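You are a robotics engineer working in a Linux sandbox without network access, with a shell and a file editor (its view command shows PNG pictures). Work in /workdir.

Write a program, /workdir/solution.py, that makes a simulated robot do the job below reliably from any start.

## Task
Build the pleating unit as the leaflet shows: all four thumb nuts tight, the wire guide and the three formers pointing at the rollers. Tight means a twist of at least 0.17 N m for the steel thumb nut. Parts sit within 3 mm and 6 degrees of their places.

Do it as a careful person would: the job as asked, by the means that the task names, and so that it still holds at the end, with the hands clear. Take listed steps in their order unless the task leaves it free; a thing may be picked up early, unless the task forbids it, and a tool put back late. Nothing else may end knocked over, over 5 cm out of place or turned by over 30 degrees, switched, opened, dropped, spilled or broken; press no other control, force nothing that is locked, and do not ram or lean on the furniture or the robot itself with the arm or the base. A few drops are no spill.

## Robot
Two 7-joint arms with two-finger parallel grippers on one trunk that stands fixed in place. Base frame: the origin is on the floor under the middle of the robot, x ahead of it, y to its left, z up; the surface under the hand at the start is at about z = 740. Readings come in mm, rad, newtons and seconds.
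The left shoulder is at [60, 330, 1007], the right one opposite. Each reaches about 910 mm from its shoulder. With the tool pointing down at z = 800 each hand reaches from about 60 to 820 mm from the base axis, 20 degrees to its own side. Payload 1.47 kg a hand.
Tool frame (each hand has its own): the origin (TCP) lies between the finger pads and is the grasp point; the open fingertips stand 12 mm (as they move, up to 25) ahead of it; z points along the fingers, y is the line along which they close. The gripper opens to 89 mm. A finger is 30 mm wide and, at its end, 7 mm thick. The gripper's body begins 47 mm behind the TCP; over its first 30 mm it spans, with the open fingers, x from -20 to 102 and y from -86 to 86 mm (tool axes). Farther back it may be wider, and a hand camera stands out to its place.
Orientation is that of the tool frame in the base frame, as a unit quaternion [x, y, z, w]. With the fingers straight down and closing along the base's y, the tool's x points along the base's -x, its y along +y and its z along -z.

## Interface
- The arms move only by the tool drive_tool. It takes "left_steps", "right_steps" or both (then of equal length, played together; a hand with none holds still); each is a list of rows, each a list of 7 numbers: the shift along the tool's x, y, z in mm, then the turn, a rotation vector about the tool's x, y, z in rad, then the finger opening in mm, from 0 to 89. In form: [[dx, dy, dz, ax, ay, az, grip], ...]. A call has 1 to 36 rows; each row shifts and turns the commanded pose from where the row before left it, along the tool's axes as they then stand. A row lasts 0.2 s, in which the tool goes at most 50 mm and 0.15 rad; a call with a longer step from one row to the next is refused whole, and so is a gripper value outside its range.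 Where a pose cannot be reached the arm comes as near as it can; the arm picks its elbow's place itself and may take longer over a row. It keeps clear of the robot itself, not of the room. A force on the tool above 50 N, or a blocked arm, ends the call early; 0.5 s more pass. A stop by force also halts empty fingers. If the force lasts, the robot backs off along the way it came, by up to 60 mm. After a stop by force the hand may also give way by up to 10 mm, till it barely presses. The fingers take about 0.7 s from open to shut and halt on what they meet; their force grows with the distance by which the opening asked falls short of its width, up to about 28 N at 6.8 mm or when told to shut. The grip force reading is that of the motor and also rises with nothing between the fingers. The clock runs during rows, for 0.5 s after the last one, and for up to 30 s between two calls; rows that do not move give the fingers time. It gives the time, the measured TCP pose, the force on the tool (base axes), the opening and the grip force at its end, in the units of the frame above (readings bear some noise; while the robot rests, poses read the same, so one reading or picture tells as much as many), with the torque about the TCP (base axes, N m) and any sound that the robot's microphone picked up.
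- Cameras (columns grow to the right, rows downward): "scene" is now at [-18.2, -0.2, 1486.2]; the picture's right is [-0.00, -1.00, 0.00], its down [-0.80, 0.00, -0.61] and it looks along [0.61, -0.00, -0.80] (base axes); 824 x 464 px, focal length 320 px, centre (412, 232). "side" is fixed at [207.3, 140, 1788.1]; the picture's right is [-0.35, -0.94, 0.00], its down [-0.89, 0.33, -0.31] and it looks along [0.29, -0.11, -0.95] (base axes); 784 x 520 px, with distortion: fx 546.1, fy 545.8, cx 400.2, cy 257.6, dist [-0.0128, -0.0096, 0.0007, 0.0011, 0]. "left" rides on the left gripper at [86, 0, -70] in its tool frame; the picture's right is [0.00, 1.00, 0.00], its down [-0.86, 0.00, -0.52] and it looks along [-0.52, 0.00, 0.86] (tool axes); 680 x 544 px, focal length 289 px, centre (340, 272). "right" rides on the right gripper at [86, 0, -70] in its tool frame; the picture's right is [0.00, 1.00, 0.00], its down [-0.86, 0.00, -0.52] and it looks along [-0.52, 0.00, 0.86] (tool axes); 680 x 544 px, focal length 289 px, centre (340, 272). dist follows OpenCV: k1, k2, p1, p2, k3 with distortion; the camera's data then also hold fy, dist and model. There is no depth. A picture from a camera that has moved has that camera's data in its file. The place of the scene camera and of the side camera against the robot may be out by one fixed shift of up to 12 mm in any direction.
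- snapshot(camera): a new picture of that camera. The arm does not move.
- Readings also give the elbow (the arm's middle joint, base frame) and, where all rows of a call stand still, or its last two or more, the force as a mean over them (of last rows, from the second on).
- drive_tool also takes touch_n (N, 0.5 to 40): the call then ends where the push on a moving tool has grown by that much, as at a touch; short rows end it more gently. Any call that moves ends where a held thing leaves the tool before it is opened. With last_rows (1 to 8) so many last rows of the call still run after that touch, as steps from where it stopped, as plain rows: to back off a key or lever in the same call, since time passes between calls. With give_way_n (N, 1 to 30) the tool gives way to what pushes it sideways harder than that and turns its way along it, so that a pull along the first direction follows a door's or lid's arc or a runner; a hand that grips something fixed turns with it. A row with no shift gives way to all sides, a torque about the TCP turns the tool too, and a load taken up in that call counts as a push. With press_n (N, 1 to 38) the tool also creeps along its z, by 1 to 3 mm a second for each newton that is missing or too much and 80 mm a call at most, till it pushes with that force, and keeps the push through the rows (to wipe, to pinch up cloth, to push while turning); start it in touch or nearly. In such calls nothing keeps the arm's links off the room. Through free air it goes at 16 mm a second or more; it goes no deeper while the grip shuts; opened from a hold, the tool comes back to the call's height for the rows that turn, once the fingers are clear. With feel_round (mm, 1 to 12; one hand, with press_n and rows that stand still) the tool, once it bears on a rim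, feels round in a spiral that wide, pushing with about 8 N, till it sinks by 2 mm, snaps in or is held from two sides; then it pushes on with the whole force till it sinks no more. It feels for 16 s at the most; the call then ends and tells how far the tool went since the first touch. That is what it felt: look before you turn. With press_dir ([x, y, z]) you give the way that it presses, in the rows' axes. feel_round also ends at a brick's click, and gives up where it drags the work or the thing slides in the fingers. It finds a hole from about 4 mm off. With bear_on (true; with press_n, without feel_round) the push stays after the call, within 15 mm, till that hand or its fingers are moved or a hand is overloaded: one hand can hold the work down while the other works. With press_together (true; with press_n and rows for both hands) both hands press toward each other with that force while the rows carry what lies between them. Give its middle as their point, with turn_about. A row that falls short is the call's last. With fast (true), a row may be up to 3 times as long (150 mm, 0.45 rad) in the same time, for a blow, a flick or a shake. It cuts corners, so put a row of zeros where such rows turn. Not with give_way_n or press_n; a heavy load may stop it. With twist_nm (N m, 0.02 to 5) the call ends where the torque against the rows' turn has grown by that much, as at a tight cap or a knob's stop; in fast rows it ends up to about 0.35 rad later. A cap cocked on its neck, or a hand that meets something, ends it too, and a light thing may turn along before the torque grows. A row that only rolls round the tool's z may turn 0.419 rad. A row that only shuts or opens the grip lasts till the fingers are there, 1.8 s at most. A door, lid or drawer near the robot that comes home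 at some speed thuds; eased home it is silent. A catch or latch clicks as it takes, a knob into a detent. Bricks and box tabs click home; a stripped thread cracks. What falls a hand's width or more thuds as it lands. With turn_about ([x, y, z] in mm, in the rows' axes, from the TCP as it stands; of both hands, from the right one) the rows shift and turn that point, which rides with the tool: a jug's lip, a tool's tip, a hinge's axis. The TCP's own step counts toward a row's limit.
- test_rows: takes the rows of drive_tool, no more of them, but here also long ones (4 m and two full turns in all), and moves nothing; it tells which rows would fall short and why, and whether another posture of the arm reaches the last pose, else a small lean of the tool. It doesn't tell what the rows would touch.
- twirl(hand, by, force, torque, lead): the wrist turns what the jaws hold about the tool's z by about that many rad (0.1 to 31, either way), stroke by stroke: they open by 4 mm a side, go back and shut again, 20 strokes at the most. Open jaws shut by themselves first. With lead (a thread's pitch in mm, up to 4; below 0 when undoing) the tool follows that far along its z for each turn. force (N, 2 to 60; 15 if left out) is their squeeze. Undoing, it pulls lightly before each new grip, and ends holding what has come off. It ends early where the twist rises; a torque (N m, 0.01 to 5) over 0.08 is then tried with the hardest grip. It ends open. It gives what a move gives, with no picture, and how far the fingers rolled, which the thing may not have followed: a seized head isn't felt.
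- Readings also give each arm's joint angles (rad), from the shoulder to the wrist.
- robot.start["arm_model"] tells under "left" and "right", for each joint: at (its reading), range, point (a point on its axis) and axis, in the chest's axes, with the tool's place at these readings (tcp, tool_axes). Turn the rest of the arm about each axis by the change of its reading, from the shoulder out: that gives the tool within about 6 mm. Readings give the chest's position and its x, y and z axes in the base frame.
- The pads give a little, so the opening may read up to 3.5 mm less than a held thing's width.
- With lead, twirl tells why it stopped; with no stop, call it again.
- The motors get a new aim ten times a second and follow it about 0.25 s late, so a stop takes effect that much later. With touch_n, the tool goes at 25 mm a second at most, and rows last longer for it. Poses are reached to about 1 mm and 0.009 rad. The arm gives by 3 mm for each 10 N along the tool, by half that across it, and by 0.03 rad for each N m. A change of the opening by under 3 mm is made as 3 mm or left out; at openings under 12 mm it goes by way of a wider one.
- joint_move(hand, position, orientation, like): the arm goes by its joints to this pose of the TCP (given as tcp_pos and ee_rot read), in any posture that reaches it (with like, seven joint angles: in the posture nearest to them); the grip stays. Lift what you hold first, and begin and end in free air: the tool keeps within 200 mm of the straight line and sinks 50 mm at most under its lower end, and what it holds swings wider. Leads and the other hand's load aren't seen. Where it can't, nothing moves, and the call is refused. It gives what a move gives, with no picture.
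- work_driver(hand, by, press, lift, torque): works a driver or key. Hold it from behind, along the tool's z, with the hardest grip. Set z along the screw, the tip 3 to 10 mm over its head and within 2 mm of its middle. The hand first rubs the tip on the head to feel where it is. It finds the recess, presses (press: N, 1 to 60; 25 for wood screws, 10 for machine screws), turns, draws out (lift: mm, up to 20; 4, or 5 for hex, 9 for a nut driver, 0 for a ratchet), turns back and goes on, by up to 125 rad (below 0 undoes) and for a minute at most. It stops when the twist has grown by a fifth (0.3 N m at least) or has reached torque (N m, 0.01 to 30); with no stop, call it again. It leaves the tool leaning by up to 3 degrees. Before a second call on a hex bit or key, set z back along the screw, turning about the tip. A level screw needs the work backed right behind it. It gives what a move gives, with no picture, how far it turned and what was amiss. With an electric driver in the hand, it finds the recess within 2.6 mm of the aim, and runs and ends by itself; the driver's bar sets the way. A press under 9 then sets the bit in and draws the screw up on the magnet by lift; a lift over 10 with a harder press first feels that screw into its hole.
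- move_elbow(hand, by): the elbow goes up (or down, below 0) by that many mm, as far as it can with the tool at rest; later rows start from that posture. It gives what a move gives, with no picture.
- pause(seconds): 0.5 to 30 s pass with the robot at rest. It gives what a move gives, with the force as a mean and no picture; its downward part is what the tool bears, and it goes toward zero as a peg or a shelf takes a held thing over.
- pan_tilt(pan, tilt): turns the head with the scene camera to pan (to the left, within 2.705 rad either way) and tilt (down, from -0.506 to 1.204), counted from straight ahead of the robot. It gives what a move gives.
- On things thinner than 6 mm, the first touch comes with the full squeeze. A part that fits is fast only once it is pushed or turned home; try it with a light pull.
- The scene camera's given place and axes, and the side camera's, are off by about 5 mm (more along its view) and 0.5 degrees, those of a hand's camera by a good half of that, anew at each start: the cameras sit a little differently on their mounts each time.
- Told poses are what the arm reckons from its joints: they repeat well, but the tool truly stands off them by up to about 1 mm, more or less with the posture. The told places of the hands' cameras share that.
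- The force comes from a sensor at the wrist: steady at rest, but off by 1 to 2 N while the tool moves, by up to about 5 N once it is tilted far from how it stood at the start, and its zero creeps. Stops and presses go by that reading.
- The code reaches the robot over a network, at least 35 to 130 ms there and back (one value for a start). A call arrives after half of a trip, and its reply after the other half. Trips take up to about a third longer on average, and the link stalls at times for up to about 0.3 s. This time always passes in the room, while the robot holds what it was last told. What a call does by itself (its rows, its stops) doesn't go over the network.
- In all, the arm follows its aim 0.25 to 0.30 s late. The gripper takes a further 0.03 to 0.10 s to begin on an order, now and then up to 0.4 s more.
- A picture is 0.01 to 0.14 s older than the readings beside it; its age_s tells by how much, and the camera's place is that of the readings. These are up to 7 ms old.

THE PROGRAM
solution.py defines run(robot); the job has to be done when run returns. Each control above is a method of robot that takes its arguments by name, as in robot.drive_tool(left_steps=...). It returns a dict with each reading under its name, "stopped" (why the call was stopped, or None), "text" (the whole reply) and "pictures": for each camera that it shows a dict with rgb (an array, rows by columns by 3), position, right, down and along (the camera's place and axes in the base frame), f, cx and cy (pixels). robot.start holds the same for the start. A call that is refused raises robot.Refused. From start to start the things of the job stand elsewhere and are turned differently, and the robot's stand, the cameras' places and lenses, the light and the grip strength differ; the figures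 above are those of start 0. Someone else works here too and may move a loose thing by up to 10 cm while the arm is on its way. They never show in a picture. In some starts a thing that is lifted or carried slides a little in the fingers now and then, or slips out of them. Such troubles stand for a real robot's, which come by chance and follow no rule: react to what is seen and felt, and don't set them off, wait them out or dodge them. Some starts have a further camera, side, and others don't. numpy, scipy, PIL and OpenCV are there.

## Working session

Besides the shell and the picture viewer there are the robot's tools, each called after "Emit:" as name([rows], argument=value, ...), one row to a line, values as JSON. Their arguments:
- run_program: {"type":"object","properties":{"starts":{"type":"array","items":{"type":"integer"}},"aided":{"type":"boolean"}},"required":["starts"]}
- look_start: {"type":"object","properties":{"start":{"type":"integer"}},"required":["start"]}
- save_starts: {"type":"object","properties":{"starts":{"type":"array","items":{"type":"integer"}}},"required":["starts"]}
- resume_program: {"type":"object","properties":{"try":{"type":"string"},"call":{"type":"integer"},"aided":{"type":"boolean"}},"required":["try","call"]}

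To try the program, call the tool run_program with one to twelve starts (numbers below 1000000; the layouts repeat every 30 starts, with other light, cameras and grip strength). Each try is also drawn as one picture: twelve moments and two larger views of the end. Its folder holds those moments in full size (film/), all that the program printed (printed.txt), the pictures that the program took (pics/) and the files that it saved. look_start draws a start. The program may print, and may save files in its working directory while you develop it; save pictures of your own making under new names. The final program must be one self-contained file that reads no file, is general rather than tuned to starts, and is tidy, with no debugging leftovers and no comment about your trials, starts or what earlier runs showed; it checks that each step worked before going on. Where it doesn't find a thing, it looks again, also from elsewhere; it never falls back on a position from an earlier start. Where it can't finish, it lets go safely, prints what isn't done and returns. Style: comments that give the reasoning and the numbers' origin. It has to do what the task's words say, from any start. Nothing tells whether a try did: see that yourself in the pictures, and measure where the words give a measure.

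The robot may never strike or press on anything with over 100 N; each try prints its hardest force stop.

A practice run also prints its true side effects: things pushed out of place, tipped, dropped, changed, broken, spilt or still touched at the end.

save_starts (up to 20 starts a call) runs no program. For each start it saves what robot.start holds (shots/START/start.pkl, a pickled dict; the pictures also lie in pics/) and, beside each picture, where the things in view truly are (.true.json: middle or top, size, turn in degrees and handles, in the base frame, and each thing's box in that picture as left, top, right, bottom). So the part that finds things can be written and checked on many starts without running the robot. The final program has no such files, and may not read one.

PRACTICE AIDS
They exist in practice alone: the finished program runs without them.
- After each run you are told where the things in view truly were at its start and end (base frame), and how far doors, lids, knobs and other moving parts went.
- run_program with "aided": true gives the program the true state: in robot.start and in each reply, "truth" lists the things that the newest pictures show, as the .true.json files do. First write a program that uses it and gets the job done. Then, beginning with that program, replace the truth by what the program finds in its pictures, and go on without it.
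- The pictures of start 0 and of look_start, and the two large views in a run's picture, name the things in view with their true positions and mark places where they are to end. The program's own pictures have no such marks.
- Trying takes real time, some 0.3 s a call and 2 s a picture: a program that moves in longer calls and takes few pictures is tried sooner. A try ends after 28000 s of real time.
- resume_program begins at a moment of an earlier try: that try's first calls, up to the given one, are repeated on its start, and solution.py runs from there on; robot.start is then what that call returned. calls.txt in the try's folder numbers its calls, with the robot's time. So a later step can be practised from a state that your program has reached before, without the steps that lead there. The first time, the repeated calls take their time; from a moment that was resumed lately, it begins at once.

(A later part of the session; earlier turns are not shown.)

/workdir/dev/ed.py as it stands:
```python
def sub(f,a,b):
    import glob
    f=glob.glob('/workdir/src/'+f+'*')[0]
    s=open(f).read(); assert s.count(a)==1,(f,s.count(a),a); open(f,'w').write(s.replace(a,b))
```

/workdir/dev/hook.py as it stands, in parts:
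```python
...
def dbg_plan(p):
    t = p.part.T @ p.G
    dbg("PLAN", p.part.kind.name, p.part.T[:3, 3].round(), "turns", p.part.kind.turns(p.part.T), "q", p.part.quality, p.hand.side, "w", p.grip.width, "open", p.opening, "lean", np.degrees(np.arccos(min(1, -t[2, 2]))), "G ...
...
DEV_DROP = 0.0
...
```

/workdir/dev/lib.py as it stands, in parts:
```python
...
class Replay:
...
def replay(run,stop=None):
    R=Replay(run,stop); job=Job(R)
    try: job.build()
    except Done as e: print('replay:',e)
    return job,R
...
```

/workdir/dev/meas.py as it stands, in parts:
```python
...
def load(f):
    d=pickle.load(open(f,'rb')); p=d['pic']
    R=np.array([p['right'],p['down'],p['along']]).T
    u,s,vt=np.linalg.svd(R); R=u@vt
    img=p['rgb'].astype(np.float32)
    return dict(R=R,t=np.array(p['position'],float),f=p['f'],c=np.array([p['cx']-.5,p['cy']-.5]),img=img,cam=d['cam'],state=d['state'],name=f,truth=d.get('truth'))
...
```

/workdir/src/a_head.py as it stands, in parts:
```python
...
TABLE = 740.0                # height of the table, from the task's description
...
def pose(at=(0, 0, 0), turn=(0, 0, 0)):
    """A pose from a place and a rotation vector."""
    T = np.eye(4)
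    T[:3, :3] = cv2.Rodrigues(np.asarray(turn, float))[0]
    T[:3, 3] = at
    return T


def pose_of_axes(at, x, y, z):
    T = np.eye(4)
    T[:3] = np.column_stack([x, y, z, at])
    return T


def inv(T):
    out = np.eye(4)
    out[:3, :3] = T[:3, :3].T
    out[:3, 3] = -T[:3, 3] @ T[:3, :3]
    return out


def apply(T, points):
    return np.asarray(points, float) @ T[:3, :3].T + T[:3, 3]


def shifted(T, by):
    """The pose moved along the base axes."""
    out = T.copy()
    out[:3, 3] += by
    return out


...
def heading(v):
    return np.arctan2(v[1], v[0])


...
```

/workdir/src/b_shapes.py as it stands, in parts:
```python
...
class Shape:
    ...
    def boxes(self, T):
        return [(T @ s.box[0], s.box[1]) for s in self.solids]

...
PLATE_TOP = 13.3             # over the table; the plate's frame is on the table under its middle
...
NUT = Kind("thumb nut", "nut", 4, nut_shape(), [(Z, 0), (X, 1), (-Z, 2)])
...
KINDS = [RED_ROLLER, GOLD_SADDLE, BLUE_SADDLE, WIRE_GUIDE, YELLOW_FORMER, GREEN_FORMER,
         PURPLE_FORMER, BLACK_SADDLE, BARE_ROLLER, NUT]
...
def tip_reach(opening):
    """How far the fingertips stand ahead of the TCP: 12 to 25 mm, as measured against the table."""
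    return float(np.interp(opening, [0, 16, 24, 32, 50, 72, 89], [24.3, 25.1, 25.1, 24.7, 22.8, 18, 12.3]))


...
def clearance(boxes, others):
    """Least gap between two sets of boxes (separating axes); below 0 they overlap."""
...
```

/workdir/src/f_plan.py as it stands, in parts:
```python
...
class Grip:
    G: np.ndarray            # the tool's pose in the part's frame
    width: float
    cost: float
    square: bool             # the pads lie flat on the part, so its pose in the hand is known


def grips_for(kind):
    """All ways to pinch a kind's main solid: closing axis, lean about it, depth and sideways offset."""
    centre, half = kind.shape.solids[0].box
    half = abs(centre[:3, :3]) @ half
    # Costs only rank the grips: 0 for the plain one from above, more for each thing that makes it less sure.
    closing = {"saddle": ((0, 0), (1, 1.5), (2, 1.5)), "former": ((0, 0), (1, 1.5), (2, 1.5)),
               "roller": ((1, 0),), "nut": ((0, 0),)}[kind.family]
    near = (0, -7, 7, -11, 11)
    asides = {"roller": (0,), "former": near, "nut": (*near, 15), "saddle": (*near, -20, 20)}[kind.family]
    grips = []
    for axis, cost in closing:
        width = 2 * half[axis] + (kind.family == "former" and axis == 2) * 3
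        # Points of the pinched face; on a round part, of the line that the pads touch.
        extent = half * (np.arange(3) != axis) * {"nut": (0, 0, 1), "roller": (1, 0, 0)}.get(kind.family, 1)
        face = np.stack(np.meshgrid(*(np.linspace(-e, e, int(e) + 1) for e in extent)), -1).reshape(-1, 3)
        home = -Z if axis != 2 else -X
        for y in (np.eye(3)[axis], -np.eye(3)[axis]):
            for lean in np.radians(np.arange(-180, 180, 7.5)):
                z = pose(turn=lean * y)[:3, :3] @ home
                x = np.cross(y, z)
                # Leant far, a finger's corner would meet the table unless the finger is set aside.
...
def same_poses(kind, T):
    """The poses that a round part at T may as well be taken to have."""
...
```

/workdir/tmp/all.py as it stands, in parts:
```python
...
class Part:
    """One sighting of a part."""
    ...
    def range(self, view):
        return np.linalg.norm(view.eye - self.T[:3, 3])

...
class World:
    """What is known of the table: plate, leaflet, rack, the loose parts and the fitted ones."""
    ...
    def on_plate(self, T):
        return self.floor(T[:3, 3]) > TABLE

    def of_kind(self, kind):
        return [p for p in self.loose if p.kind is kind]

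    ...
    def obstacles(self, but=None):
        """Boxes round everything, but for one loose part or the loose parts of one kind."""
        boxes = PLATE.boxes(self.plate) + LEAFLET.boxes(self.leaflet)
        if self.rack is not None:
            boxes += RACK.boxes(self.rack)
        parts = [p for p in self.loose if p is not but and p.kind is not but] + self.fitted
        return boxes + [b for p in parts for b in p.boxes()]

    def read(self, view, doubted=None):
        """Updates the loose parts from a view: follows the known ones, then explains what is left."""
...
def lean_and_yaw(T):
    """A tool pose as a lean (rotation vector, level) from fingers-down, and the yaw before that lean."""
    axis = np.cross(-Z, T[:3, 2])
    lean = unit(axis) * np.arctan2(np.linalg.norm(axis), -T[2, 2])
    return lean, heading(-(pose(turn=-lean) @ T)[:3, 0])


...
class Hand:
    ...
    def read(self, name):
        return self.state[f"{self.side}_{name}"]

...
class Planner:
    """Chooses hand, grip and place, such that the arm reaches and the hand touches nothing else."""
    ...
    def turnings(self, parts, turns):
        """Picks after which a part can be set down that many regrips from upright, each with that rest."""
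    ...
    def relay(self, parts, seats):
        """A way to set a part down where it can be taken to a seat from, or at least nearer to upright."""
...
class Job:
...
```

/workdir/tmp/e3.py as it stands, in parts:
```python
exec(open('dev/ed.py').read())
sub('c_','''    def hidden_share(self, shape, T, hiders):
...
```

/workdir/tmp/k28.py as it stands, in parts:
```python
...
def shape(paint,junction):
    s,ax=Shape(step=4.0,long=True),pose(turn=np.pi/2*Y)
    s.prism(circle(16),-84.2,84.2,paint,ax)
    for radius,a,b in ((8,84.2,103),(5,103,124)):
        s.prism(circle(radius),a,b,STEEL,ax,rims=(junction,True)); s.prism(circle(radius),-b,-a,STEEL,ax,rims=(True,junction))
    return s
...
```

```bash
cd /workdir && s=106; awk '/PLAN thumb/{f=1} f' runs/022_start$s/log.txt | grep -E "PLAN|TROUB|DEVDROP|UNMAN|seat|STOP" | sed -E 's/np.float64//g; s/array//g; s/([0-9]\.[0-9]{2})[0-9]+/\1/g' | cut -c1-190 | awk 'NR<=36'; grep -B6 -A8 "blocked" runs/022_start117/log.txt | cut -c1-260 | head -30; echo; echo natural nut slips; for d in runs/0{19,20,21}_start*; do grep -A12 "TROUBLE the thumb nut slipped" $d/log.txt | grep -E "PLAN thumb" | head -2 | cut -c1-90 | sed "s|^|$d |"; done
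```

```text
[286 t=469] PLAN thumb nut [426. -25. 747.] turns 0.0 q 0.92 left w 24.0 open 42.0 lean 0.0 G [ 0.   0.  21.1] cost 0.37 -> near left thumb nut drop 0
[313 t=510] seat near left thumb nut [ 0.34 -0.18  9.01] 9.08 0.93 | est-true [0.95 0.22 0.81] yaw -124.0 tilt 0
[313 t=510] PLAN thumb nut [ 569. -350.  747.] turns 0.0 q 0.93 right w 24.0 open 42.0 lean 0.0 G [ 0.   0.  21.1] cost 0.38 -> near right thumb nut drop 0
[327 t=533] DEVDROP [ 644.6 -116.   904.2] [([662.0, 162.0, 839.0], -124.0, 0), ([508.0, -116.0, 747.0], 137.0, 0), ([566.0, -259.0, 747.0], -70.0, 0), ([824.0, -91.0, 752.0], -175.0, 90)]
[327 t=533] TROUBLE dev drop
[375 t=610] PLAN thumb nut [ 508. -116.  747.] turns 0.0 q 0.87 left w 24.0 open 42.0 lean 0.0 G [ 0.   0.  21.1] cost 0.38 -> far left thumb nut drop 0
[389 t=630] DEVDROP [538.  -74.4 905.4] [([662.0, 162.0, 839.0], -124.0, 0), ([633.0, -29.0, 761.0], 96.0, 180), ([566.0, -259.0, 747.0], -70.0, 0), ([823.0, -91.0, 752.0], -175.0, 90)]
[389 t=630] TROUBLE dev drop
[395 t=636] PLAN thumb nut [633. -28. 760.] turns 2.0 q 0.95 left w 24.0 open 35.0 lean 67.5 G [  0.   -12.75 -19.52] cost 6.37 -> [493. -50. 771.] drop 6.01
[416 t=673] PLAN thumb nut [ 567. -258.  747.] turns 0.0 q 0.87 right w 24.0 open 42.0 lean 0.0 G [ 0.   0.  21.1] cost 0.39 -> near right thumb nut drop 0
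[430 t=696] DEVDROP [ 633.6 -120.6  905. ] []
[430 t=696] TROUBLE dev drop
[436 t=703] PLAN thumb nut [ 619. -154.  747.] turns 0.0 q 0.97 right w 24.0 open 42.0 lean 0.0 G [ 0.   0.  21.1] cost 0.45 -> near right thumb nut drop 0
[461 t=741] seat near right thumb nut [-0.06  0.12  8.28] 8.31 0.95
[461 t=741] PLAN thumb nut [493. -11. 747.] turns 2.0 q 0.81 left w 24.0 open 42.0 lean 67.5 G [  0.   -12.75 -19.52] cost 6.44 -> [518. -50. 771.] drop 6.01
[484 t=781] PLAN thumb nut [522. -27. 752.] turns 1.0 q 0.73 right w 24.0 open 42.0 lean 60.0 G [  0.   -17.28  17.93] cost 4.82 -> [518. -13. 771.] drop 6.11
[489 t=792] PLAN thumb nut [521. -31. 752.] turns 1.0 q 0.86 left w 24.0 open 35.0 lean 67.5 G [  0.   -15.16  20.31] cost 5.14 -> [518. -45. 771.] drop 3.42
[495 t=801] PLAN thumb nut [522. -30. 752.] turns 1.0 q 0.85 left w 24.0 open 31.0 lean 67.5 G [  0.   -18.86  18.78] cost 5.72 -> [518. -49. 771.] drop 4.95
[518 t=837] PLAN thumb nut [519. -32. 747.] turns 0.0 q 0.87 right w 24.0 open 42.0 lean 0.0 G [ 0.   0.  21.1] cost 0.38 -> far right thumb nut drop 0
[533 t=863] DEVDROP [616.9 -46.5 905.5] [([662.0, 162.0, 839.0], -124.0, 0), ([588.0, -40.0, 761.0], 3.0, 0), ([662.0, -62.0, 839.0], -77.0, 0), ([823.0, -91.0, 752.0], -175.0, 90)]
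[533 t=863] TROUBLE dev drop
[539 t=870] PLAN thumb nut [589. -40. 760.] turns 0.0 q 0.95 right w 24.0 open 31.0 lean 0.0 G [ 0.   0.  21.1] cost 0.77 -> far right thumb nut drop 0
[561 t=899] seat far right thumb nut [0.25 0.08 9.17] 9.21 0.99 | est-true [1.08 0.53 0.97] yaw -27.0 tilt 0
[561 t=899] NOPLAN [(([823., -91., 752.]), (1.0), False, (0.81))]
[585 t=935] NOPLAN [(([822., -93., 752.]), (1.0), False, (0.70))]
[603 t=963] NOPLAN [(([ 915., -143.,  754.]), (1.5), True, (0.76))]
[607 t=975] NOPLAN [(([ 915., -142.,  755.]), (1.5), True, (0.65))]
[623 t=1001] PLAN thumb nut [ 595. -101.  752.] turns 1.0 q 0.75 right w 24.0 open 42.0 lean 52.5 G [  0.   -18.99  15.25] cost 4.38 -> [518.  76. 771.] drop 8.6
[626 t=1006] NOPLAN [(([ 859., -143.,  752.]), (1.0), False, (0.79))]
[630 t=1017] NOPLAN [(([821., -91., 752.]), (1.0), False, (0.84))]
[636 t=1028] PLAN thumb nut [ 593. -106.  753.] turns 1.5 q 0.74 left w 24.0 open 31.0 lean 17.54 G [  0.   -17.68  -7.39] cost 2.38 -> [521.  89. 770.] drop 0
[641 t=1037] PLAN thumb nut [ 595. -104.  752.] turns 1.0 q 0.63 left w 24.0 open 31.0 lean 0.0 G [  0.  -16.1  -9. ] cost 1.72 -> [522.  87. 768.] drop 0
[644 t=1041] PLAN thumb nut [595. -99. 752.] turns 1.0 q 0.64 left w 24.0 open 31.0 lean 0.0 G [  0.  -16.1  17. ] cost 2.76 -> [518.  78. 768.] drop 0
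[713 t=1147] NOPLAN [(([515., 115., 752.]), (1.0), False, (0.75))]
[716 t=1153] PLAN thumb nut [762. 239. 752.] turns 1.0 q 0.7 left w 24.0 open 42.0 lean 0.0 G [  0.  -16.1   9. ] cost 1.17 -> [513. 103. 768.] drop 0
[719 t=1160] NOPLAN [(([862., 266., 786.]), (1.0), True, (0.81))]
[129 t=232] PLAN gold saddle [492. 119. 748.] turns 1.0 q 0.94 right w 72.0 open 89.0 lean 22.5 G [18.2   0.   15.12] cost 4.41 -> [433. 154. 766.] drop 0
[134 t=245]    again [0.21 0.84 0.  ] 0.01 0.9 False True
[139 t=254] gripped gold saddle 71.9 72.0 [-0.26  0.    0.43] [0.2, 0.3, 0.1]
[140 t=254]    fit 0.93 0.94
[140 t=254] hold [0.32 0.21 0.62] [-0.64  2.77  0.58] 0.93 | est-true [ 0.63 -0.35 -0.53] yaw 102.0 tilt 90
[152 t=276] PLAN gold saddle [442. 170. 751.] turns 0.0 q 0.9 left w 16.0 open 34.0 lean 0.0 G [ 0.   0.  23.1] cost 0.87 -> left gold saddle drop 8
[154 t=279] STOP drive_tool stopped in row 2 (right hand): the arm was blocked (forearm on something outside); the commanded pose is now the measured one
[154 t=279] TROUBLE the right hand was stopped on its way: stopped in row 2 (right hand): the arm was blocked (forearm on something outside); the commanded pose is now the measured one
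[157 t=281] PLAN gold saddle [442. 170. 751.] turns 0.0 q 0.9 left w 16.0 open 34.0 lean 7.5 G [  0.   -10.81  28.45] cost 1.89 -> left gold saddle drop 4
[163 t=294]    again [ 0.51 -0.64  0.  ] 0.01 0.97 False True
[168 t=302] gripped gold saddle 15.8 16.0 [-0.44 -0.16  0.51] [0.0, 0.0, 0.2]
[169 t=302]    fit 0.99 0.96
[169 t=302] hold [-0.12 -0.04  0.43] [-0.02  9.11  1.17] 0.99 | est-true [ 0.73 -0.45 -0.29] yaw -121.0 tilt 0
[173 t=308]    fit 1.0 0.94
[173 t=308] hold [ 0.02 -0.    0.07] [-0.04 -1.83  0.75] 1.0 | est-true [ 0.48 -1.09 -0.06] yaw -90.0 tilt 1
[173 t=308] plate [-0.49  0.54] -0.85 0.93

natural nut slips
runs/021_start51 [346 t=939] PLAN thumb nut [ 511. -367.  747.] turns 0.0 q 0.82 right w 24.0 open 42.0 lea
runs/021_start51 [369 t=976] PLAN thumb nut [440.  96. 747.] turns 0.0 q 0.97 left w 24.0 open 42.0 lean 0.
runs/021_start52 [521 t=1332] PLAN thumb nut [ 491. -142.  752.] turns 1.0 q 0.82 right w 24.0 open 42.0 le
runs/021_start52 [542 t=1361] PLAN thumb nut [468.  69. 752.] turns 1.0 q 0.82 right w 24.0 open 42.0 lean 
runs/021_start58 [438 t=1135] PLAN thumb nut [557. 183. 752.] turns 1.0 q 0.82 right w 24.0 open 42.0 lean 
runs/021_start58 [459 t=1170] PLAN thumb nut [518.  95. 752.] turns 1.0 q 0.81 left w 24.0 open 35.0 lean 6
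runs/021_start59 [272 t=428] PLAN thumb nut [ 483. -183.  747.] turns 0.0 q 0.89 right w 24.0 open 42.0 lea
```

View /workdir/runs/022_start95/film.png

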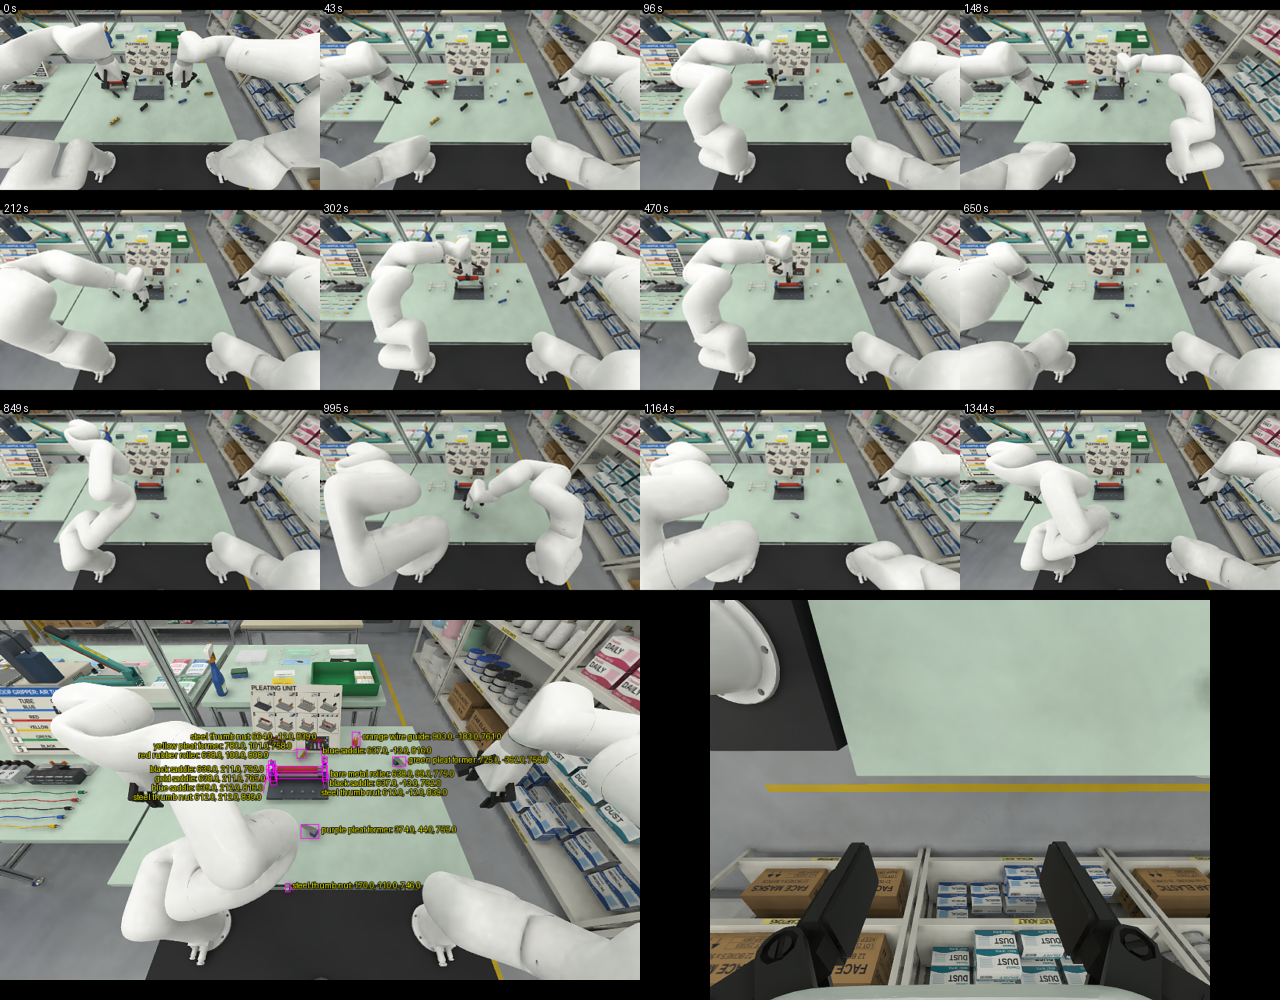

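```bash
cd /workdir && cat tmp/k33.py; cat > tmp/k45.py <<'E'
exec(open('dev/lib.py').read())
f=open(f'runs/{sys.argv[1]}/rec.pkl','rb'); start=pickle.load(f); n=0; side=sys.argv[2]; a,b=int(sys.argv[3]),int(sys.argv[4])
while True:
    try: nm,k,r=pickle.load(f)
    except EOFError: break
    n+=1
    if a<=n<=b and (side+'_steps' in k or k.get('hand')==side):
        if isinstance(r,str): print(n,nm,'REFUSED',r[:100]); continue
        if nm=='test_rows': print(n,nm,len(k[side+'_steps']),r['text'][:110]); continue
        T=pose(r[side+'_tcp_pos'],Rotation.from_quat(r[side+'_ee_rot']).as_rotvec()); l,y=lean_and_yaw(T)
        print(n,nm[:5],len(k.get(side+'_steps',[])),T[:3,3].round(),'lean',round(np.linalg.norm(l),2),'yaw',round(y,2),np.round(r[side+'_joint angles'],2),'elbow',np.round(r[side+'_elbow']),(r['stopped'] or '')[:60])
E
python tmp/k45.py 022_start117 right 120 160
```

```text
exec(open('dev/lib.py').read())
run=sys.argv[1]; start,rec=records(run)
for n in range(int(sys.argv[2]),int(sys.argv[3])+1):
    nm,k,r=rec[n-1]
    if isinstance(r,str): print(n,nm,r); continue
    if nm=='test_rows': print(n,nm,r['text'][:100]); continue
    if nm=='snapshot': print(n,nm,r['file']); continue
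    h=k.get('hand') or ('left' if 'left_steps' in k else 'right')
    T=pose(r[h+'_tcp_pos'],Rotation.from_quat(r[h+'_ee_rot']).as_rotvec()); lean,yaw=lean_and_yaw(T)
    print(n,nm,h,len(k.get(h+'_steps',[])),r[h+'_tcp_pos'],'lean',lean[:2],'yaw',round(yaw,2),'F',r[h+'_wrist_force'],'q',np.array(r[h+'_joint angles']),'elb',r[h+'_elbow'],(r['stopped'] or '')[:60])
    if len(sys.argv)>4 and n==int(sys.argv[4]):
        print(r['text'][:400]); T=prev
        for s in k[h+'_steps']:
            T=T@pose(s[:3],s[3:6]); print('     ',T[:3,3],round(lean_and_yaw(T)[1],2))
    prev=T
132 test_rows 22 every row is in reach
133 drive 23 [422. 119. 899.] lean 0.39 yaw -0.0 [ 0.34  0.38  0.71  1.92 -0.78  0.86 -1.64] elbow [ 186. -249. 1264.] 
135 test_rows 6 every row is in reach
136 drive 3 [422. 119. 899.] lean 0.4 yaw 0.01 [ 0.34  0.38  0.71  1.93 -0.8   0.86 -1.64] elbow [ 185. -249. 1265.] 
137 drive 4 [457. 119. 817.] lean 0.39 yaw 0.01 [ 0.4   0.58  0.59  1.87 -0.98  0.76 -1.54] elbow [ 230. -226. 1228.] 
138 drive 11 [478. 120. 766.] lean 0.39 yaw 0.01 [ 0.44  0.72  0.51  1.8  -1.08  0.7  -1.5 ] elbow [ 254. -210. 1198.] 
139 drive 1 [478. 119. 766.] lean 0.39 yaw 0.01 [ 0.44  0.72  0.51  1.8  -1.08  0.7  -1.5 ] elbow [ 254. -210. 1198.] 
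141 drive 6 [422. 119. 905.] lean 0.39 yaw 0.01 [ 0.35  0.37  0.71  1.92 -0.77  0.87 -1.66] elbow [ 182. -249. 1266.] 
142 test_rows 34 every row is in reach
143 drive 34 [364.  34. 824.] lean 1.17 yaw -2.09 [-0.94  1.51  1.22  2.6  -3.06  0.61  1.41] elbow [ 272. -539. 1007.] 
144 drive 6 [434. 154. 796.] lean 1.18 yaw -2.1 [-0.48  1.64  1.26  2.12 -3.    0.62  1.4 ] elbow [ 341. -421.  970.] 
145 drive 5 [433. 155. 772.] lean 1.18 yaw -2.1 [-0.48  1.7   1.23  2.09 -3.06  0.61  1.41] elbow [ 339. -419.  954.] 
146 drive 7 [433. 154. 766.] lean 1.18 yaw -2.09 [-0.51  1.8   1.24  2.08 -3.06  0.61  1.29] elbow [ 329. -425.  923.] stopped in row 7 (right hand): the force on the tool changed
147 drive 1 [434. 154. 766.] lean 1.18 yaw -2.09 [-0.51  1.8   1.24  2.08 -3.06  0.61  1.29] elbow [ 329. -425.  923.] 
148 drive 4 [434. 154. 766.] lean 1.18 yaw -2.09 [-0.51  1.8   1.24  2.08 -3.06  0.61  1.29] elbow [ 329. -425.  923.] 
149 drive 1 [434. 154. 766.] lean 1.18 yaw -2.09 [-0.51  1.8   1.24  2.08 -3.06  0.61  1.29] elbow [ 329. -425.  923.] 
150 drive 6 [364.  34. 823.] lean 1.18 yaw -2.09 [-0.98  1.6   1.2   2.6  -3.04  0.62  1.3 ] elbow [ 264. -545.  979.] 
151 drive 1 [364.  35. 823.] lean 1.18 yaw -2.1 [-0.98  1.6   1.2   2.6  -3.04  0.62  1.3 ] elbow [ 264. -545.  978.] 
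153 test_rows 19 every row is in reach
154 drive 20 [365.  34. 823.] lean 1.18 yaw -2.09 [-1.14  1.94  1.09  2.62 -2.92  0.68  0.83] elbow [ 213. -552.  880.] stopped in row 2 (right hand): the arm was blocked (forearm 
158 test_rows 19 every row is in reach
159 drive 20 [ 361. -439. 1011.] lean 0.01 yaw -1.57 [-2.    1.23  2.26  2.32 -0.85  1.79 -1.04] elbow [ -13. -588. 1136.] 
160 joint 0 [ 360. -440. 1010.] lean 0.0 yaw -1.57 [-0.32 -0.55 -0.03  2.42 -0.02  1.27 -1.91] elbow [ -42. -298. 1285.] 
```

```bash
cd /workdir && python tmp/k45.py 022_start95 left 470 530;  python tmp/k45.py 022_start95 left 825 845; grep -n "WOUND\|UNMAN" runs/022_start95/log.txt | cut -c1-150
```

```text
474 test_rows 12 every row is in reach
475 drive 13 [466. 127. 900.] lean 0.01 yaw 2.62 [-1.24 -0.62  1.54  2.16  0.71  1.12 -0.59] elbow [  55.  152. 1246.] 
477 test_rows 6 every row is in reach
478 drive 3 [466. 127. 901.] lean 0.0 yaw 2.62 [-1.24 -0.63  1.54  2.16  0.71  1.11 -0.59] elbow [  54.  151. 1245.] 
479 drive 4 [466. 128. 824.] lean 0.0 yaw 2.62 [-1.39 -0.68  1.78  2.23  0.86  0.95 -0.67] elbow [  76.  131. 1228.] 
480 drive 12 [466. 127. 769.] lean 0.0 yaw 2.62 [-1.52 -0.75  1.96  2.23  0.98  0.85 -0.74] elbow [  97.  113. 1208.] 
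481 drive 1 [466. 127. 769.] lean 0.0 yaw 2.62 [-1.52 -0.75  1.96  2.23  0.98  0.85 -0.74] elbow [  97.  113. 1208.] 
483 drive 5 [466. 127. 905.] lean 0.0 yaw 2.62 [-1.23 -0.62  1.53  2.16  0.7   1.12 -0.58] elbow [  52.  153. 1247.] 
484 drive 2 [511. 153. 906.] lean 0.0 yaw 2.77 [-1.48 -0.65  1.66  2.04  0.71  1.15 -0.51] elbow [  95.  146. 1238.] 
485 drive 5 [556. 179. 906.] lean 0.01 yaw 2.94 [-1.7  -0.71  1.76  1.9   0.75  1.19 -0.42] elbow [ 137.  141. 1223.] 
486 drive 1 [556. 179. 906.] lean 0.01 yaw 2.94 [-1.7  -0.71  1.76  1.9   0.75  1.19 -0.42] elbow [ 137.  141. 1223.] 
487 drive 1 [556. 179. 906.] lean 0.01 yaw 2.94 [-1.7  -0.71  1.76  1.9   0.75  1.19 -0.42] elbow [ 137.  141. 1223.] 
489 test_rows 15 every row is in reach
490 drive 17 [ 602.  100. 1011.] lean 0.0 yaw 1.57 [-2.01 -0.62  2.07  1.37  0.54  1.46 -1.48] elbow [ 183.  176. 1230.] 
492 test_rows 2 every row is in reach
493 drive 3 [ 580.   66. 1011.] lean 0.0 yaw 1.57 [-1.91 -0.61  2.05  1.4   0.53  1.44 -1.42] elbow [ 166.  170. 1234.] 
495 test_rows 7 every row is in reach
496 drive 8 [ 580.  291. 1010.] lean 0.0 yaw 1.57 [-1.99 -0.39  1.87  1.72  0.38  1.32 -1.77] elbow [ 157.  236. 1272.] 
498 test_rows 9 every row is in reach
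499 drive 10 [ 360.  440. 1010.] lean 0.0 yaw 1.57 [-1.13 -0.68  0.61  2.4   0.38  1.35 -2.29] elbow [  22.  181. 1262.] 
508 test_rows 34 every row is in reach
509 drive 35 [ 581.  150. 1010.] lean 0.0 yaw -1.58 [-1.84 -1.12  1.34  1.51  1.12  1.8   1.26] elbow [ 177.   94. 1145.] 
511 test_rows 8 every row is in reach
512 drive 9 [ 580.  399. 1010.] lean 0.0 yaw -1.57 [-2.19 -1.03  1.36  1.64  1.02  1.72  0.79] elbow [ 244.  159. 1166.] 
514 test_rows 34 every row is in reach
515 drive 35 [ 360.  439. 1010.] lean 0.0 yaw 1.58 [-1.23 -0.74  0.67  2.39  0.44  1.38 -2.35] elbow [  35.  163. 1252.] 
524 test_rows 8 every row is in reach
525 drive 9 [ 580.  490. 1010.] lean 0.0 yaw 1.57 [-1.2   0.44  1.12  1.61 -0.4   1.35 -1.6 ] elbow [ 157.  448. 1263.] 
527 test_rows 8 every row is in reach
528 drive 9 [ 360.  439. 1010.] lean 0.0 yaw 1.57 [-1.26 -0.76  0.7   2.4   0.46  1.39 -2.38] elbow [  40.  156. 1248.] 
825 test_rows 10 every row is in reach
826 drive 11 [ 360.  440. 1010.] lean 0.0 yaw 1.57 [-1.69 -1.08  0.88  2.34  0.75  1.65 -2.68] elbow [ 129.   94. 1174.] 
835 test_rows 15 every row is in reach
836 drive 16 [ 419.  -30. 1010.] lean 0.0 yaw 1.57 [-1.34 -1.36  1.1   1.68  1.28  2.   -1.57] elbow [  42.   46. 1093.] 
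838 test_rows 8 every row is in reach
839 drive 9 [ 420.  200. 1010.] lean 0.0 yaw 1.57 [-1.42 -1.34  0.98  2.13  1.03  1.92 -2.15] elbow [  61.   48. 1102.] 
841 test_rows 8 every row is in reach
842 drive 9 [ 360.  440. 1010.] lean 0.0 yaw 1.57 [-1.72 -1.11  0.88  2.34  0.77  1.67 -2.7 ] elbow [ 137.   91. 1168.] 
156:[362 t=646] WOUND left [-0.384, 0.291, 0.557, 2.363, 1.316, 0.92, -2.496] -1.51
244:[613 t=1017] WOUND left [-1.274, -1.314, 1.295, 2.183, 1.208, 1.641, -0.429] 0.42
```

```bash
cd /workdir && export OMP_NUM_THREADS=1 OPENBLAS_NUM_THREADS=1; cat > tmp/k46.py <<'E'
exec(open('dev/lib.py').read())
dbg_view=dbg_fit=lambda *a,**k:None
SKIP_TWIRL=True; DEV_DROP=0.3
_LOG=open('/dev/null','w')
job,R=replay(sys.argv[1],int(sys.argv[2])); W=job.world
st=dict(plate=W.plate,leaflet=W.leaflet,rack=W.rack,loose=[(p.kind.name,p.T,p.propped) for p in W.loose],fitted=[(p.kind.name,p.T) for p in W.fitted],seats=[[s.name for s in st] for st in job.steps])
pickle.dump(st,open(f'tmp/w_{sys.argv[1]}.pkl','wb')); print(sys.argv[1],W.plate[:2,3],W.leaflet[:2,3],[(p.kind.name,p.T[:3,3].round(),p.T[:3,2]) for p in W.loose])
E
(python tmp/k46.py 022_start100 594 & python tmp/k46.py 022_start106 561; wait)
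python - <<'E'
import glob,pickle,numpy as np
for run in sorted(glob.glob('/workdir/runs/02[012]_start*')):
    f=open(run+'/rec.pkl','rb'); pickle.load(f); n=0; low=[]; j2=0
    while True:
        try: nm,k,r=pickle.load(f)
        except EOFError: break
        n+=1
        if isinstance(r,str) or 'left_elbow' not in r: continue
        z=min(r['left_elbow'][2],r['right_elbow'][2]); j2=min(j2,r['left_joint angles'][1],r['right_joint angles'][1])
        if z<1040: low.append((n,round(z)))
    seg=[]
    for n,z in low:
        if seg and n-seg[-1][1]<6: seg[-1][1]=n; seg[-1][2]=min(z,seg[-1][2])
        else: seg.append([n,n,z])
    print(run[-12:],round(j2,2),seg)
E
```

```text
replay: end
022_start106 [652.81  50.68] [832.78  61.13] [('orange wire guide', array([ 630., -211.,  740.]), array([ 0., -0.,  1.])), ('green former', array([ 818., -313.,  740.]), array([0., 0., 1.])), ('purple former', array([ 735., -215.,  740.]), array([ 0., -0.,  1.])), ('thumb nut', array([823., -91., 752.]), array([-0., -1.,  0.])), ('yellow former', array([ 582., -115.,  740.]), array([ 0., -0.,  1.]))]
replay: end
022_start100 [602.86 100.5 ] [824.81 135.76] [('orange wire guide', array([ 677., -229.,  740.]), array([0., 0., 1.])), ('green former', array([ 766., -264.,  740.]), array([-0., -0.,  1.])), ('yellow former', array([765.,  13., 740.]), array([-0.,  0.,  1.])), ('purple former', array([ 754., -160.,  740.]), array([-0.,  0.,  1.])), ('thumb nut', array([693.,  18., 752.]), array([0.77, 0.63, 0.  ])), ('thumb nut', array([661., 477., 754.]), array([ 0.96, -0.01,  0.26]))]
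/020_start41 -1.4 [[75, 76, 1023]]
/020_start42 -1.18 []
/020_start43 -0.81 []
/020_start45 -0.79 []
/020_start47 -1.25 []
/020_start48 -0.83 [[75, 76, 999], [590, 595, 1012]]
/020_start49 -1.11 []
/020_start50 -0.86 []
/021_start51 -0.61 []
/021_start52 -1.53 []
/021_start53 -1.11 []
/021_start54 -0.91 []
/021_start55 -1.04 []
/021_start56 -1.44 []
/021_start58 -1.13 []
/021_start59 -0.78 []
/021_start73 -0.67 []
/021_start80 -0.81 []
022_start100 -1.44 [[702, 703, 1037]]
022_start104 -0.94 [[800, 801, 1025]]
022_start106 -1.51 []
022_start117 -0.76 [[73, 74, 1020], [143, 156, 880]]
/022_start92 -1.31 []
/022_start95 -1.51 []
```

```bash
cd /workdir && cat > tmp/k47.py <<'E'
exec(open('dev/lib.py').read())
K={k.name:k for k in KINDS}
def load(run):
    st=pickle.load(open(f'tmp/w_{run}.pkl','rb')); job=Job(Replay(run))
    W=job.world=World(st['plate'],st['leaflet']); W.rack=st['rack']
    W.loose=[Part(K[n],T,p) for n,T,p in st['loose']]; W.fitted=[Part(K[n],T) for n,T in st['fitted']]
    for h in job.hands: h.plate=W.plate
    job.planner=Planner(W,job.hands); job.steps=[[s for s in a if s.name in b] for a,b in zip(job.steps,st['seats'])]
    return job,W
if __name__=='__main__' and len(sys.argv)>1:
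  run=sys.argv[1]; job,W=load(run); seats=job.steps[5]
  nut=W.of_kind(NUT)[0]; t=time.time(); p=job.planner.relay([nut],seats); print('real case',round(time.time()-t,1),'s'); p and dbg_plan(p)
  W.loose=[p for p in W.loose if p.kind is not NUT]
  rng=np.random.default_rng(1); res={}
  for i in range(int(sys.argv[2])):
    where=['edge','leaflet','plate','free'][i%4]
    while True:
        R=pose(turn=rng.uniform(0,6.28)*Z)@NUT.rests[1]
        if where=='free': at=np.array([rng.uniform(230,900),W.plate[1,3]+rng.uniform(-560,560),TABLE])
        elif where=='plate': at=apply(W.plate,(rng.uniform(-72,72),rng.uniform(-125,125),PLATE_TOP+.6))
        elif where=='edge': at=apply(W.plate,(rng.uniform(-100,100),rng.uniform(-150,150),0))
        else: at=apply(W.leaflet,(0,rng.uniform(-200,200),0))*(1,1,0)+(-rng.uniform(0,25),0,TABLE)
        T=shifted(R,at); c=clearance(NUT.shape.boxes(T),W.obstacles())
        if where=='edge' and (W.on_plate(T) or c>1.5) or where=='leaflet' and c>1.5: continue
        if c>-1: break
    part=Part(NUT,T); W.loose.append(part); t=time.time()
    ok=any(next(job.planner.turnings([part],k),None) for k in (0,1)); W.loose.pop()
    res.setdefault(where,[]).append((ok,time.time()-t))
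    if not ok and len(sys.argv)>3: print(where,apply(inv(W.plate),at).round(),at.round(),round(np.degrees(heading(T[:3,2]))))
  for k,v in res.items(): v=np.array(v); print(k,len(v),v[:,0].mean().round(2),'tmax',v[:,1].max().round(1))
E
export OMP_NUM_THREADS=1 OPENBLAS_NUM_THREADS=1; time (python tmp/k47.py 022_start100 100 > /tmp/o1.txt & python tmp/k47.py 022_start106 100 > /tmp/o2.txt; wait); cat /tmp/o1.txt /tmp/o2.txt
```

```text
real case 0.5 s
edge 25 0.32 tmax 1.4
leaflet 25 0.08 tmax 0.5
plate 25 0.56 tmax 3.2
free 25 0.8 tmax 1.3
real case 0.0 s
edge 25 0.24 tmax 1.3
leaflet 25 0.0 tmax 0.7
plate 25 0.48 tmax 3.0
free 25 0.92 tmax 0.4
real	1m4.355s
user	1m49.505s
sys	0m0.241s
```

```bash
cd /workdir && sed -n '/^def grips_for/,/^def same_poses/p' src/f_plan.py && python - <<'E'
exec(open('dev/ed.py').read())
sub('f_','''"roller": ((1, 0),), "nut": ((0, 0),)}[kind.family]''','''"roller": ((1, 0),), "nut": ((0, 0), (2, 1.5))}[kind.family]''')
sub('f_','''        width = 2 * half[axis] + (kind.family == "former" and axis == 2) * 3
''','''        width = 2 * half[axis] + (axis == 2) * {"former": 3, "nut": 4}.get(kind.family, 0)   # blade or collar
''')
E
export OMP_NUM_THREADS=1 OPENBLAS_NUM_THREADS=1; time (python tmp/k47.py 022_start100 100 > /tmp/o1.txt & python tmp/k47.py 022_start106 100 > /tmp/o2.txt; wait); cat /tmp/o1.txt /tmp/o2.txt
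```

```text
def grips_for(kind):
    """All ways to pinch a kind's main solid: closing axis, lean about it, depth and sideways offset."""
    centre, half = kind.shape.solids[0].box
    half = abs(centre[:3, :3]) @ half
    # Costs only rank the grips: 0 for the plain one from above, more for each thing that makes it less sure.
    closing = {"saddle": ((0, 0), (1, 1.5), (2, 1.5)), "former": ((0, 0), (1, 1.5), (2, 1.5)),
               "roller": ((1, 0),), "nut": ((0, 0),)}[kind.family]
    near = (0, -7, 7, -11, 11)
    asides = {"roller": (0,), "former": near, "nut": (*near, 15), "saddle": (*near, -20, 20)}[kind.family]
    grips = []
    for axis, cost in closing:
        width = 2 * half[axis] + (kind.family == "former" and axis == 2) * 3
        # Points of the pinched face; on a round part, of the line that the pads touch.
        extent = half * (np.arange(3) != axis) * {"nut": (0, 0, 1), "roller": (1, 0, 0)}.get(kind.family, 1)
        face = np.stack(np.meshgrid(*(np.linspace(-e, e, int(e) + 1) for e in extent)), -1).reshape(-1, 3)
        home = -Z if axis != 2 else -X
        for y in (np.eye(3)[axis], -np.eye(3)[axis]):
            for lean in np.radians(np.arange(-180, 180, 7.5)):
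                z = pose(turn=lean * y)[:3, :3] @ home
                x = np.cross(y, z)
                # Leant far, a finger's corner would meet the table unless the finger is set aside.
                for aside in asides:
                    under = face[abs(face @ x - aside) < 13]
                    if not len(under):
                        continue
                    first = (under @ z).min()
                    # Depth of the pads past the first point they cover. 13 mm holds well.
                    for depth in (11, 9, 7, 5, 4) if kind.family == "roller" else (18, 13, 11, 9, 7):
                        at = centre[:3, 3] + aside * x + (first + depth - tip_reach(width)) * z
                        price = cost + 0.008 * aside ** 2 + 0.15 * max(0, 13 - depth) + 0.01 * abs(18 - depth)
                        if kind.family == "roller" and depth < 9:      # only good for fetching it nearer
                            price += 3
                        G = pose_of_axes(at, x, y, z)
                        grips.append(Grip(G, width, price, True))
                        if kind.family in ("former", "saddle") and depth == 13 and width < 40 and abs(aside) != 7:
                            # Far away, a lean across the pads may be the only one that gains reach.
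                            pads = pose((0, 0, tip_reach(width) - 6))
                            for roll in (-0.39, -0.26, -0.13, 0.13, 0.26, 0.39):
                                rolled = G @ pads @ pose(turn=roll * X) @ inv(pads)
                                grips.append(Grip(rolled, width, price + 3 + 8 * abs(roll), False))
    return grips


def same_poses(kind, T):
real case 2.4 s
edge 25 0.64 tmax 4.4
leaflet 25 0.16 tmax 1.9
plate 25 0.68 tmax 17.5
free 25 1.0 tmax 1.9
real case 2.0 s
[0 t=0] PLAN thumb nut [823. -91. 752.] turns 1.0 q 0.0 right w 14.0 open 25.0 lean 22.5 G [18.76 -4.59  2.  ] cost 4.43 -> [524.  92. 770.] drop 0
edge 25 0.48 tmax 4.3
leaflet 25 0.0 tmax 2.0
plate 25 0.64 tmax 16.3
free 25 0.96 tmax 1.5
real	4m32.174s
user	8m5.512s
sys	0m0.563s
```

```bash
cd /workdir && python - <<'E'
exec(open('dev/ed.py').read())
s=open('src/f_plan.py').read()
a=s.index('def grips_for(kind):'); b=s.index('def same_poses(kind, T):')
new='''def square_grips(kind):
    """All ways to pinch a kind's main solid flat on: closing axis, lean about it, depth and sideways offset."""
    centre, half = kind.shape.solids[0].box
    half = abs(centre[:3, :3]) @ half
    # Costs only rank the grips: 0 for the plain one from above, more for each thing that makes it less sure.
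    closing = {"saddle": ((0, 0), (1, 1.5), (2, 1.5)), "former": ((0, 0), (1, 1.5), (2, 1.5)),
               "roller": ((1, 0),), "nut": ((0, 0), (2, 1.5))}[kind.family]
    near = (0, -7, 7, -11, 11)
    asides = {"roller": (0,), "former": near, "nut": (*near, 15), "saddle": (*near, -20, 20)}[kind.family]
    for axis, cost in closing:
        width = 2 * half[axis] + (axis == 2) * {"former": 3, "nut": 4}.get(kind.family, 0)   # blade or collar
        # Points of the pinched face; on a round part, of the line that the pads touch.
        extent = half * (np.arange(3) != axis) * {"nut": (0, 0, 1), "roller": (1, 0, 0)}.get(kind.family, 1)
        face = np.stack(np.meshgrid(*(np.linspace(-e, e, int(e) + 1) for e in extent)), -1).reshape(-1, 3)
        home = -Z if axis != 2 else -X
        for y, lean in product((np.eye(3)[axis], -np.eye(3)[axis]), np.radians(np.arange(-180, 180, 7.5))):
            z = pose(turn=lean * y)[:3, :3] @ home
            x = np.cross(y, z)
            # Leant far, a finger's corner would meet the table unless the finger is set aside.
            for aside in asides:
                under = face[abs(face @ x - aside) < 13]
                if not len(under):
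                    continue
                first = (under @ z).min()
                # Depth of the pads past the first point they cover. 13 mm holds well.
                for depth in (11, 9, 7, 5, 4) if kind.family == "roller" else (18, 13, 11, 9, 7):
                    at = centre[:3, 3] + aside * x + (first + depth - tip_reach(width)) * z
                    price = cost + 0.008 * aside ** 2 + 0.15 * max(0, 13 - depth) + 0.01 * abs(18 - depth)
                    if kind.family == "roller" and depth < 9:      # only good for fetching it nearer
                        price += 3
                    yield Grip(pose_of_axes(at, x, y, z), width, price), aside, depth


def grips_for(kind):
    """The square grips, and askew ones for fetching a part from where no square one fits."""
    grips = []
    for grip, aside, depth in square_grips(kind):
        grips.append(grip)
        if kind.family in ("former", "saddle") and depth == 13 and grip.width < 40 and abs(aside) != 7:
            # Far away, a lean across the pads may be the only one that gains reach.
            pads = pose((0, 0, tip_reach(grip.width) - 6))
            for roll in (-0.39, -0.26, -0.13, 0.13, 0.26, 0.39):
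                G = grip.G @ pads @ pose(turn=roll * X) @ inv(pads)
                grips.append(Grip(G, grip.width, grip.cost + 3 + 8 * abs(roll), square=False))
        if kind is NUT and grip.width < 20 and depth == 7 and grip.G[0, 2] < -0.35:
            # A nut that has rolled up against something is pinched along that thing; the pads turn it.
            for skew in (-1.1, -0.75, -0.4, 0.4, 0.75, 1.1):
                across = 24 * abs(np.sin(skew)) + 14 * np.cos(skew)
                G = pose(turn=skew * X) @ shifted(grip.G, -2 * Z)
                grips.append(Grip(G, across, grip.cost + 3, square=False))
    return grips


'''
open('src/f_plan.py','w').write(s[:a]+new+s[b:])
sub('f_','''    square: bool             # the pads''','''    square: bool = True      # the pads''')
E
sed -i 's/^    if not ok and/    if not ok and/' tmp/k47.py
export OMP_NUM_THREADS=1 OPENBLAS_NUM_THREADS=1; time (python tmp/k47.py 022_start100 60 v > /tmp/o1.txt & python tmp/k47.py 022_start106 60 v > /tmp/o2.txt; wait); cat /tmp/o1.txt /tmp/o2.txt
```

```text
real case 3.6 s
leaflet [210. 136.   0.] [812. 237. 740.] 167
leaflet [214. -68.   0.] [817.  33. 740.] -109
leaflet [212.  12.   0.] [815. 113. 740.] -122
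leaflet [210. 129.   0.] [812. 230. 740.] -141
leaflet [214.  91.   0.] [817. 191. 740.] -176
plate [-44. -46.  14.] [559.  54. 754.] 164
leaflet [207.  82.   0.] [810. 182. 740.] 117
leaflet [207.  90.   0.] [809. 191. 740.] -94
leaflet [212.  65.   0.] [814. 166. 740.] -10
leaflet [213. -85.   0.] [816.  15. 740.] 73
plate [ -2. -75.  14.] [601.  26. 754.] -59
leaflet [212.  13.   0.] [815. 114. 740.] 141
leaflet [210. -32.   0.] [813.  69. 740.] 53
edge 15 1.0 tmax 5.1
leaflet 15 0.27 tmax 2.1
plate 15 0.87 tmax 24.5
free 15 1.0 tmax 0.9
real case 2.4 s
[0 t=0] PLAN thumb nut [823. -91. 752.] turns 1.0 q 0.0 right w 14.0 open 25.0 lean 22.5 G [18.76 -4.59  2.  ] cost 4.43 -> [524.  92. 770.] drop 0
edge [ -37. -144.    0.] [616. -93. 740.] 138
leaflet [165. 111.   0.] [818. 162. 740.] 167
edge [ 89. -45.   0.] [742.   6. 740.] 52
leaflet [165.  30.   0.] [818.  81. 740.] -80
edge [ -86. -126.    0.] [567. -76. 740.] -163
leaflet [174. -92.   0.] [827. -41. 740.] -109
free [  98. -249.    0.] [ 752. -198.  740.] -103
leaflet [170. -13.   0.] [823.  38. 740.] -122
edge [-41. 137.   0.] [611. 188. 740.] -92
leaflet [166. 132.   0.] [818. 183. 740.] 160
edge [  44. -139.    0.] [697. -89. 740.] -67
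leaflet [166. 104.   0.] [818. 155. 740.] -141
leaflet [171.  66.   0.] [824. 117. 740.] -176
plate [-44. -46.  14.] [609.   5. 754.] 164
leaflet [164.  56.   0.] [817. 108. 740.] 117
leaflet [163.  65.   0.] [816. 116. 740.] -94
leaflet [169.  40.   0.] [822.  92. 740.] -10
leaflet [ 173. -110.    0.] [826. -59. 740.] 73
leaflet [178. -69.   0.] [831. -18. 740.] 173
plate [ -2. -75.  14.] [651. -24. 754.] -59
leaflet [160. 159.   0.] [813. 210. 740.] -121
leaflet [171. -12.   0.] [823.  40. 740.] 141
leaflet [169. -57.   0.] [822.  -6. 740.] 53
edge 15 0.67 tmax 6.8
leaflet 15 0.0 tmax 1.6
plate 15 0.87 tmax 19.9
free 15 0.93 tmax 3.1
real	3m26.700s
user	5m56.283s
sys	0m0.534s
```

```bash
cd /workdir && python - <<'E'
exec(open('dev/ed.py').read())
sub('f_','''        extent = half * (np.arange(3) != axis) * {"nut": (0, 0, 1), "roller": (1, 0, 0)}.get(kind.family, 1)
''','''        extent = half * (np.arange(3) != axis)
        extent *= {"nut": 0.7 if axis == 2 else Z, "roller": X}.get(kind.family, 1)    # 0.7: within the collar
''')
sub('f_','''grip.width < 20 and depth == 7 and grip.G[0, 2] < -0.35:''','''grip.width < 20 and depth in (9, 13) and abs(grip.G[0, 2]) > 0.6:''')
E
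sed -i 's/for k in (0,1)); W.loose.pop()/for k in (1,0)); W.loose.pop()/' tmp/k47.py
export OMP_NUM_THREADS=1 OPENBLAS_NUM_THREADS=1; time (python tmp/k47.py 022_start100 60 v > /tmp/o1.txt & python tmp/k47.py 022_start106 60 v > /tmp/o2.txt; wait); cat /tmp/o1.txt /tmp/o2.txt
```

```text
real case 26.6 s
[0 t=0] PLAN thumb nut [693.  18. 752.] turns 1.0 q 0.0 left w 27.74 open 34.74 lean 13.35 G [-19.81  -6.22  12.21] cost 6.3 -> [464. 114. 772.] drop 0
edge 15 1.0 tmax 21.9
leaflet 15 1.0 tmax 2.5
plate 15 1.0 tmax 32.2
free 15 1.0 tmax 4.6
real case 16.8 s
[0 t=0] PLAN thumb nut [823. -91. 752.] turns 1.0 q 0.0 right w 14.0 open 32.0 lean 22.5 G [21.24  2.8   2.  ] cost 3.08 -> [518.  93. 773.] drop 0
edge [ -37. -144.    0.] [616. -93. 740.] 138
free [  98. -249.    0.] [ 752. -198.  740.] -103
edge 15 0.93 tmax 41.8
leaflet 15 1.0 tmax 4.4
plate 15 1.0 tmax 25.0
free 15 0.93 tmax 15.2
real	6m27.169s
user	10m57.298s
sys	0m0.705s
```

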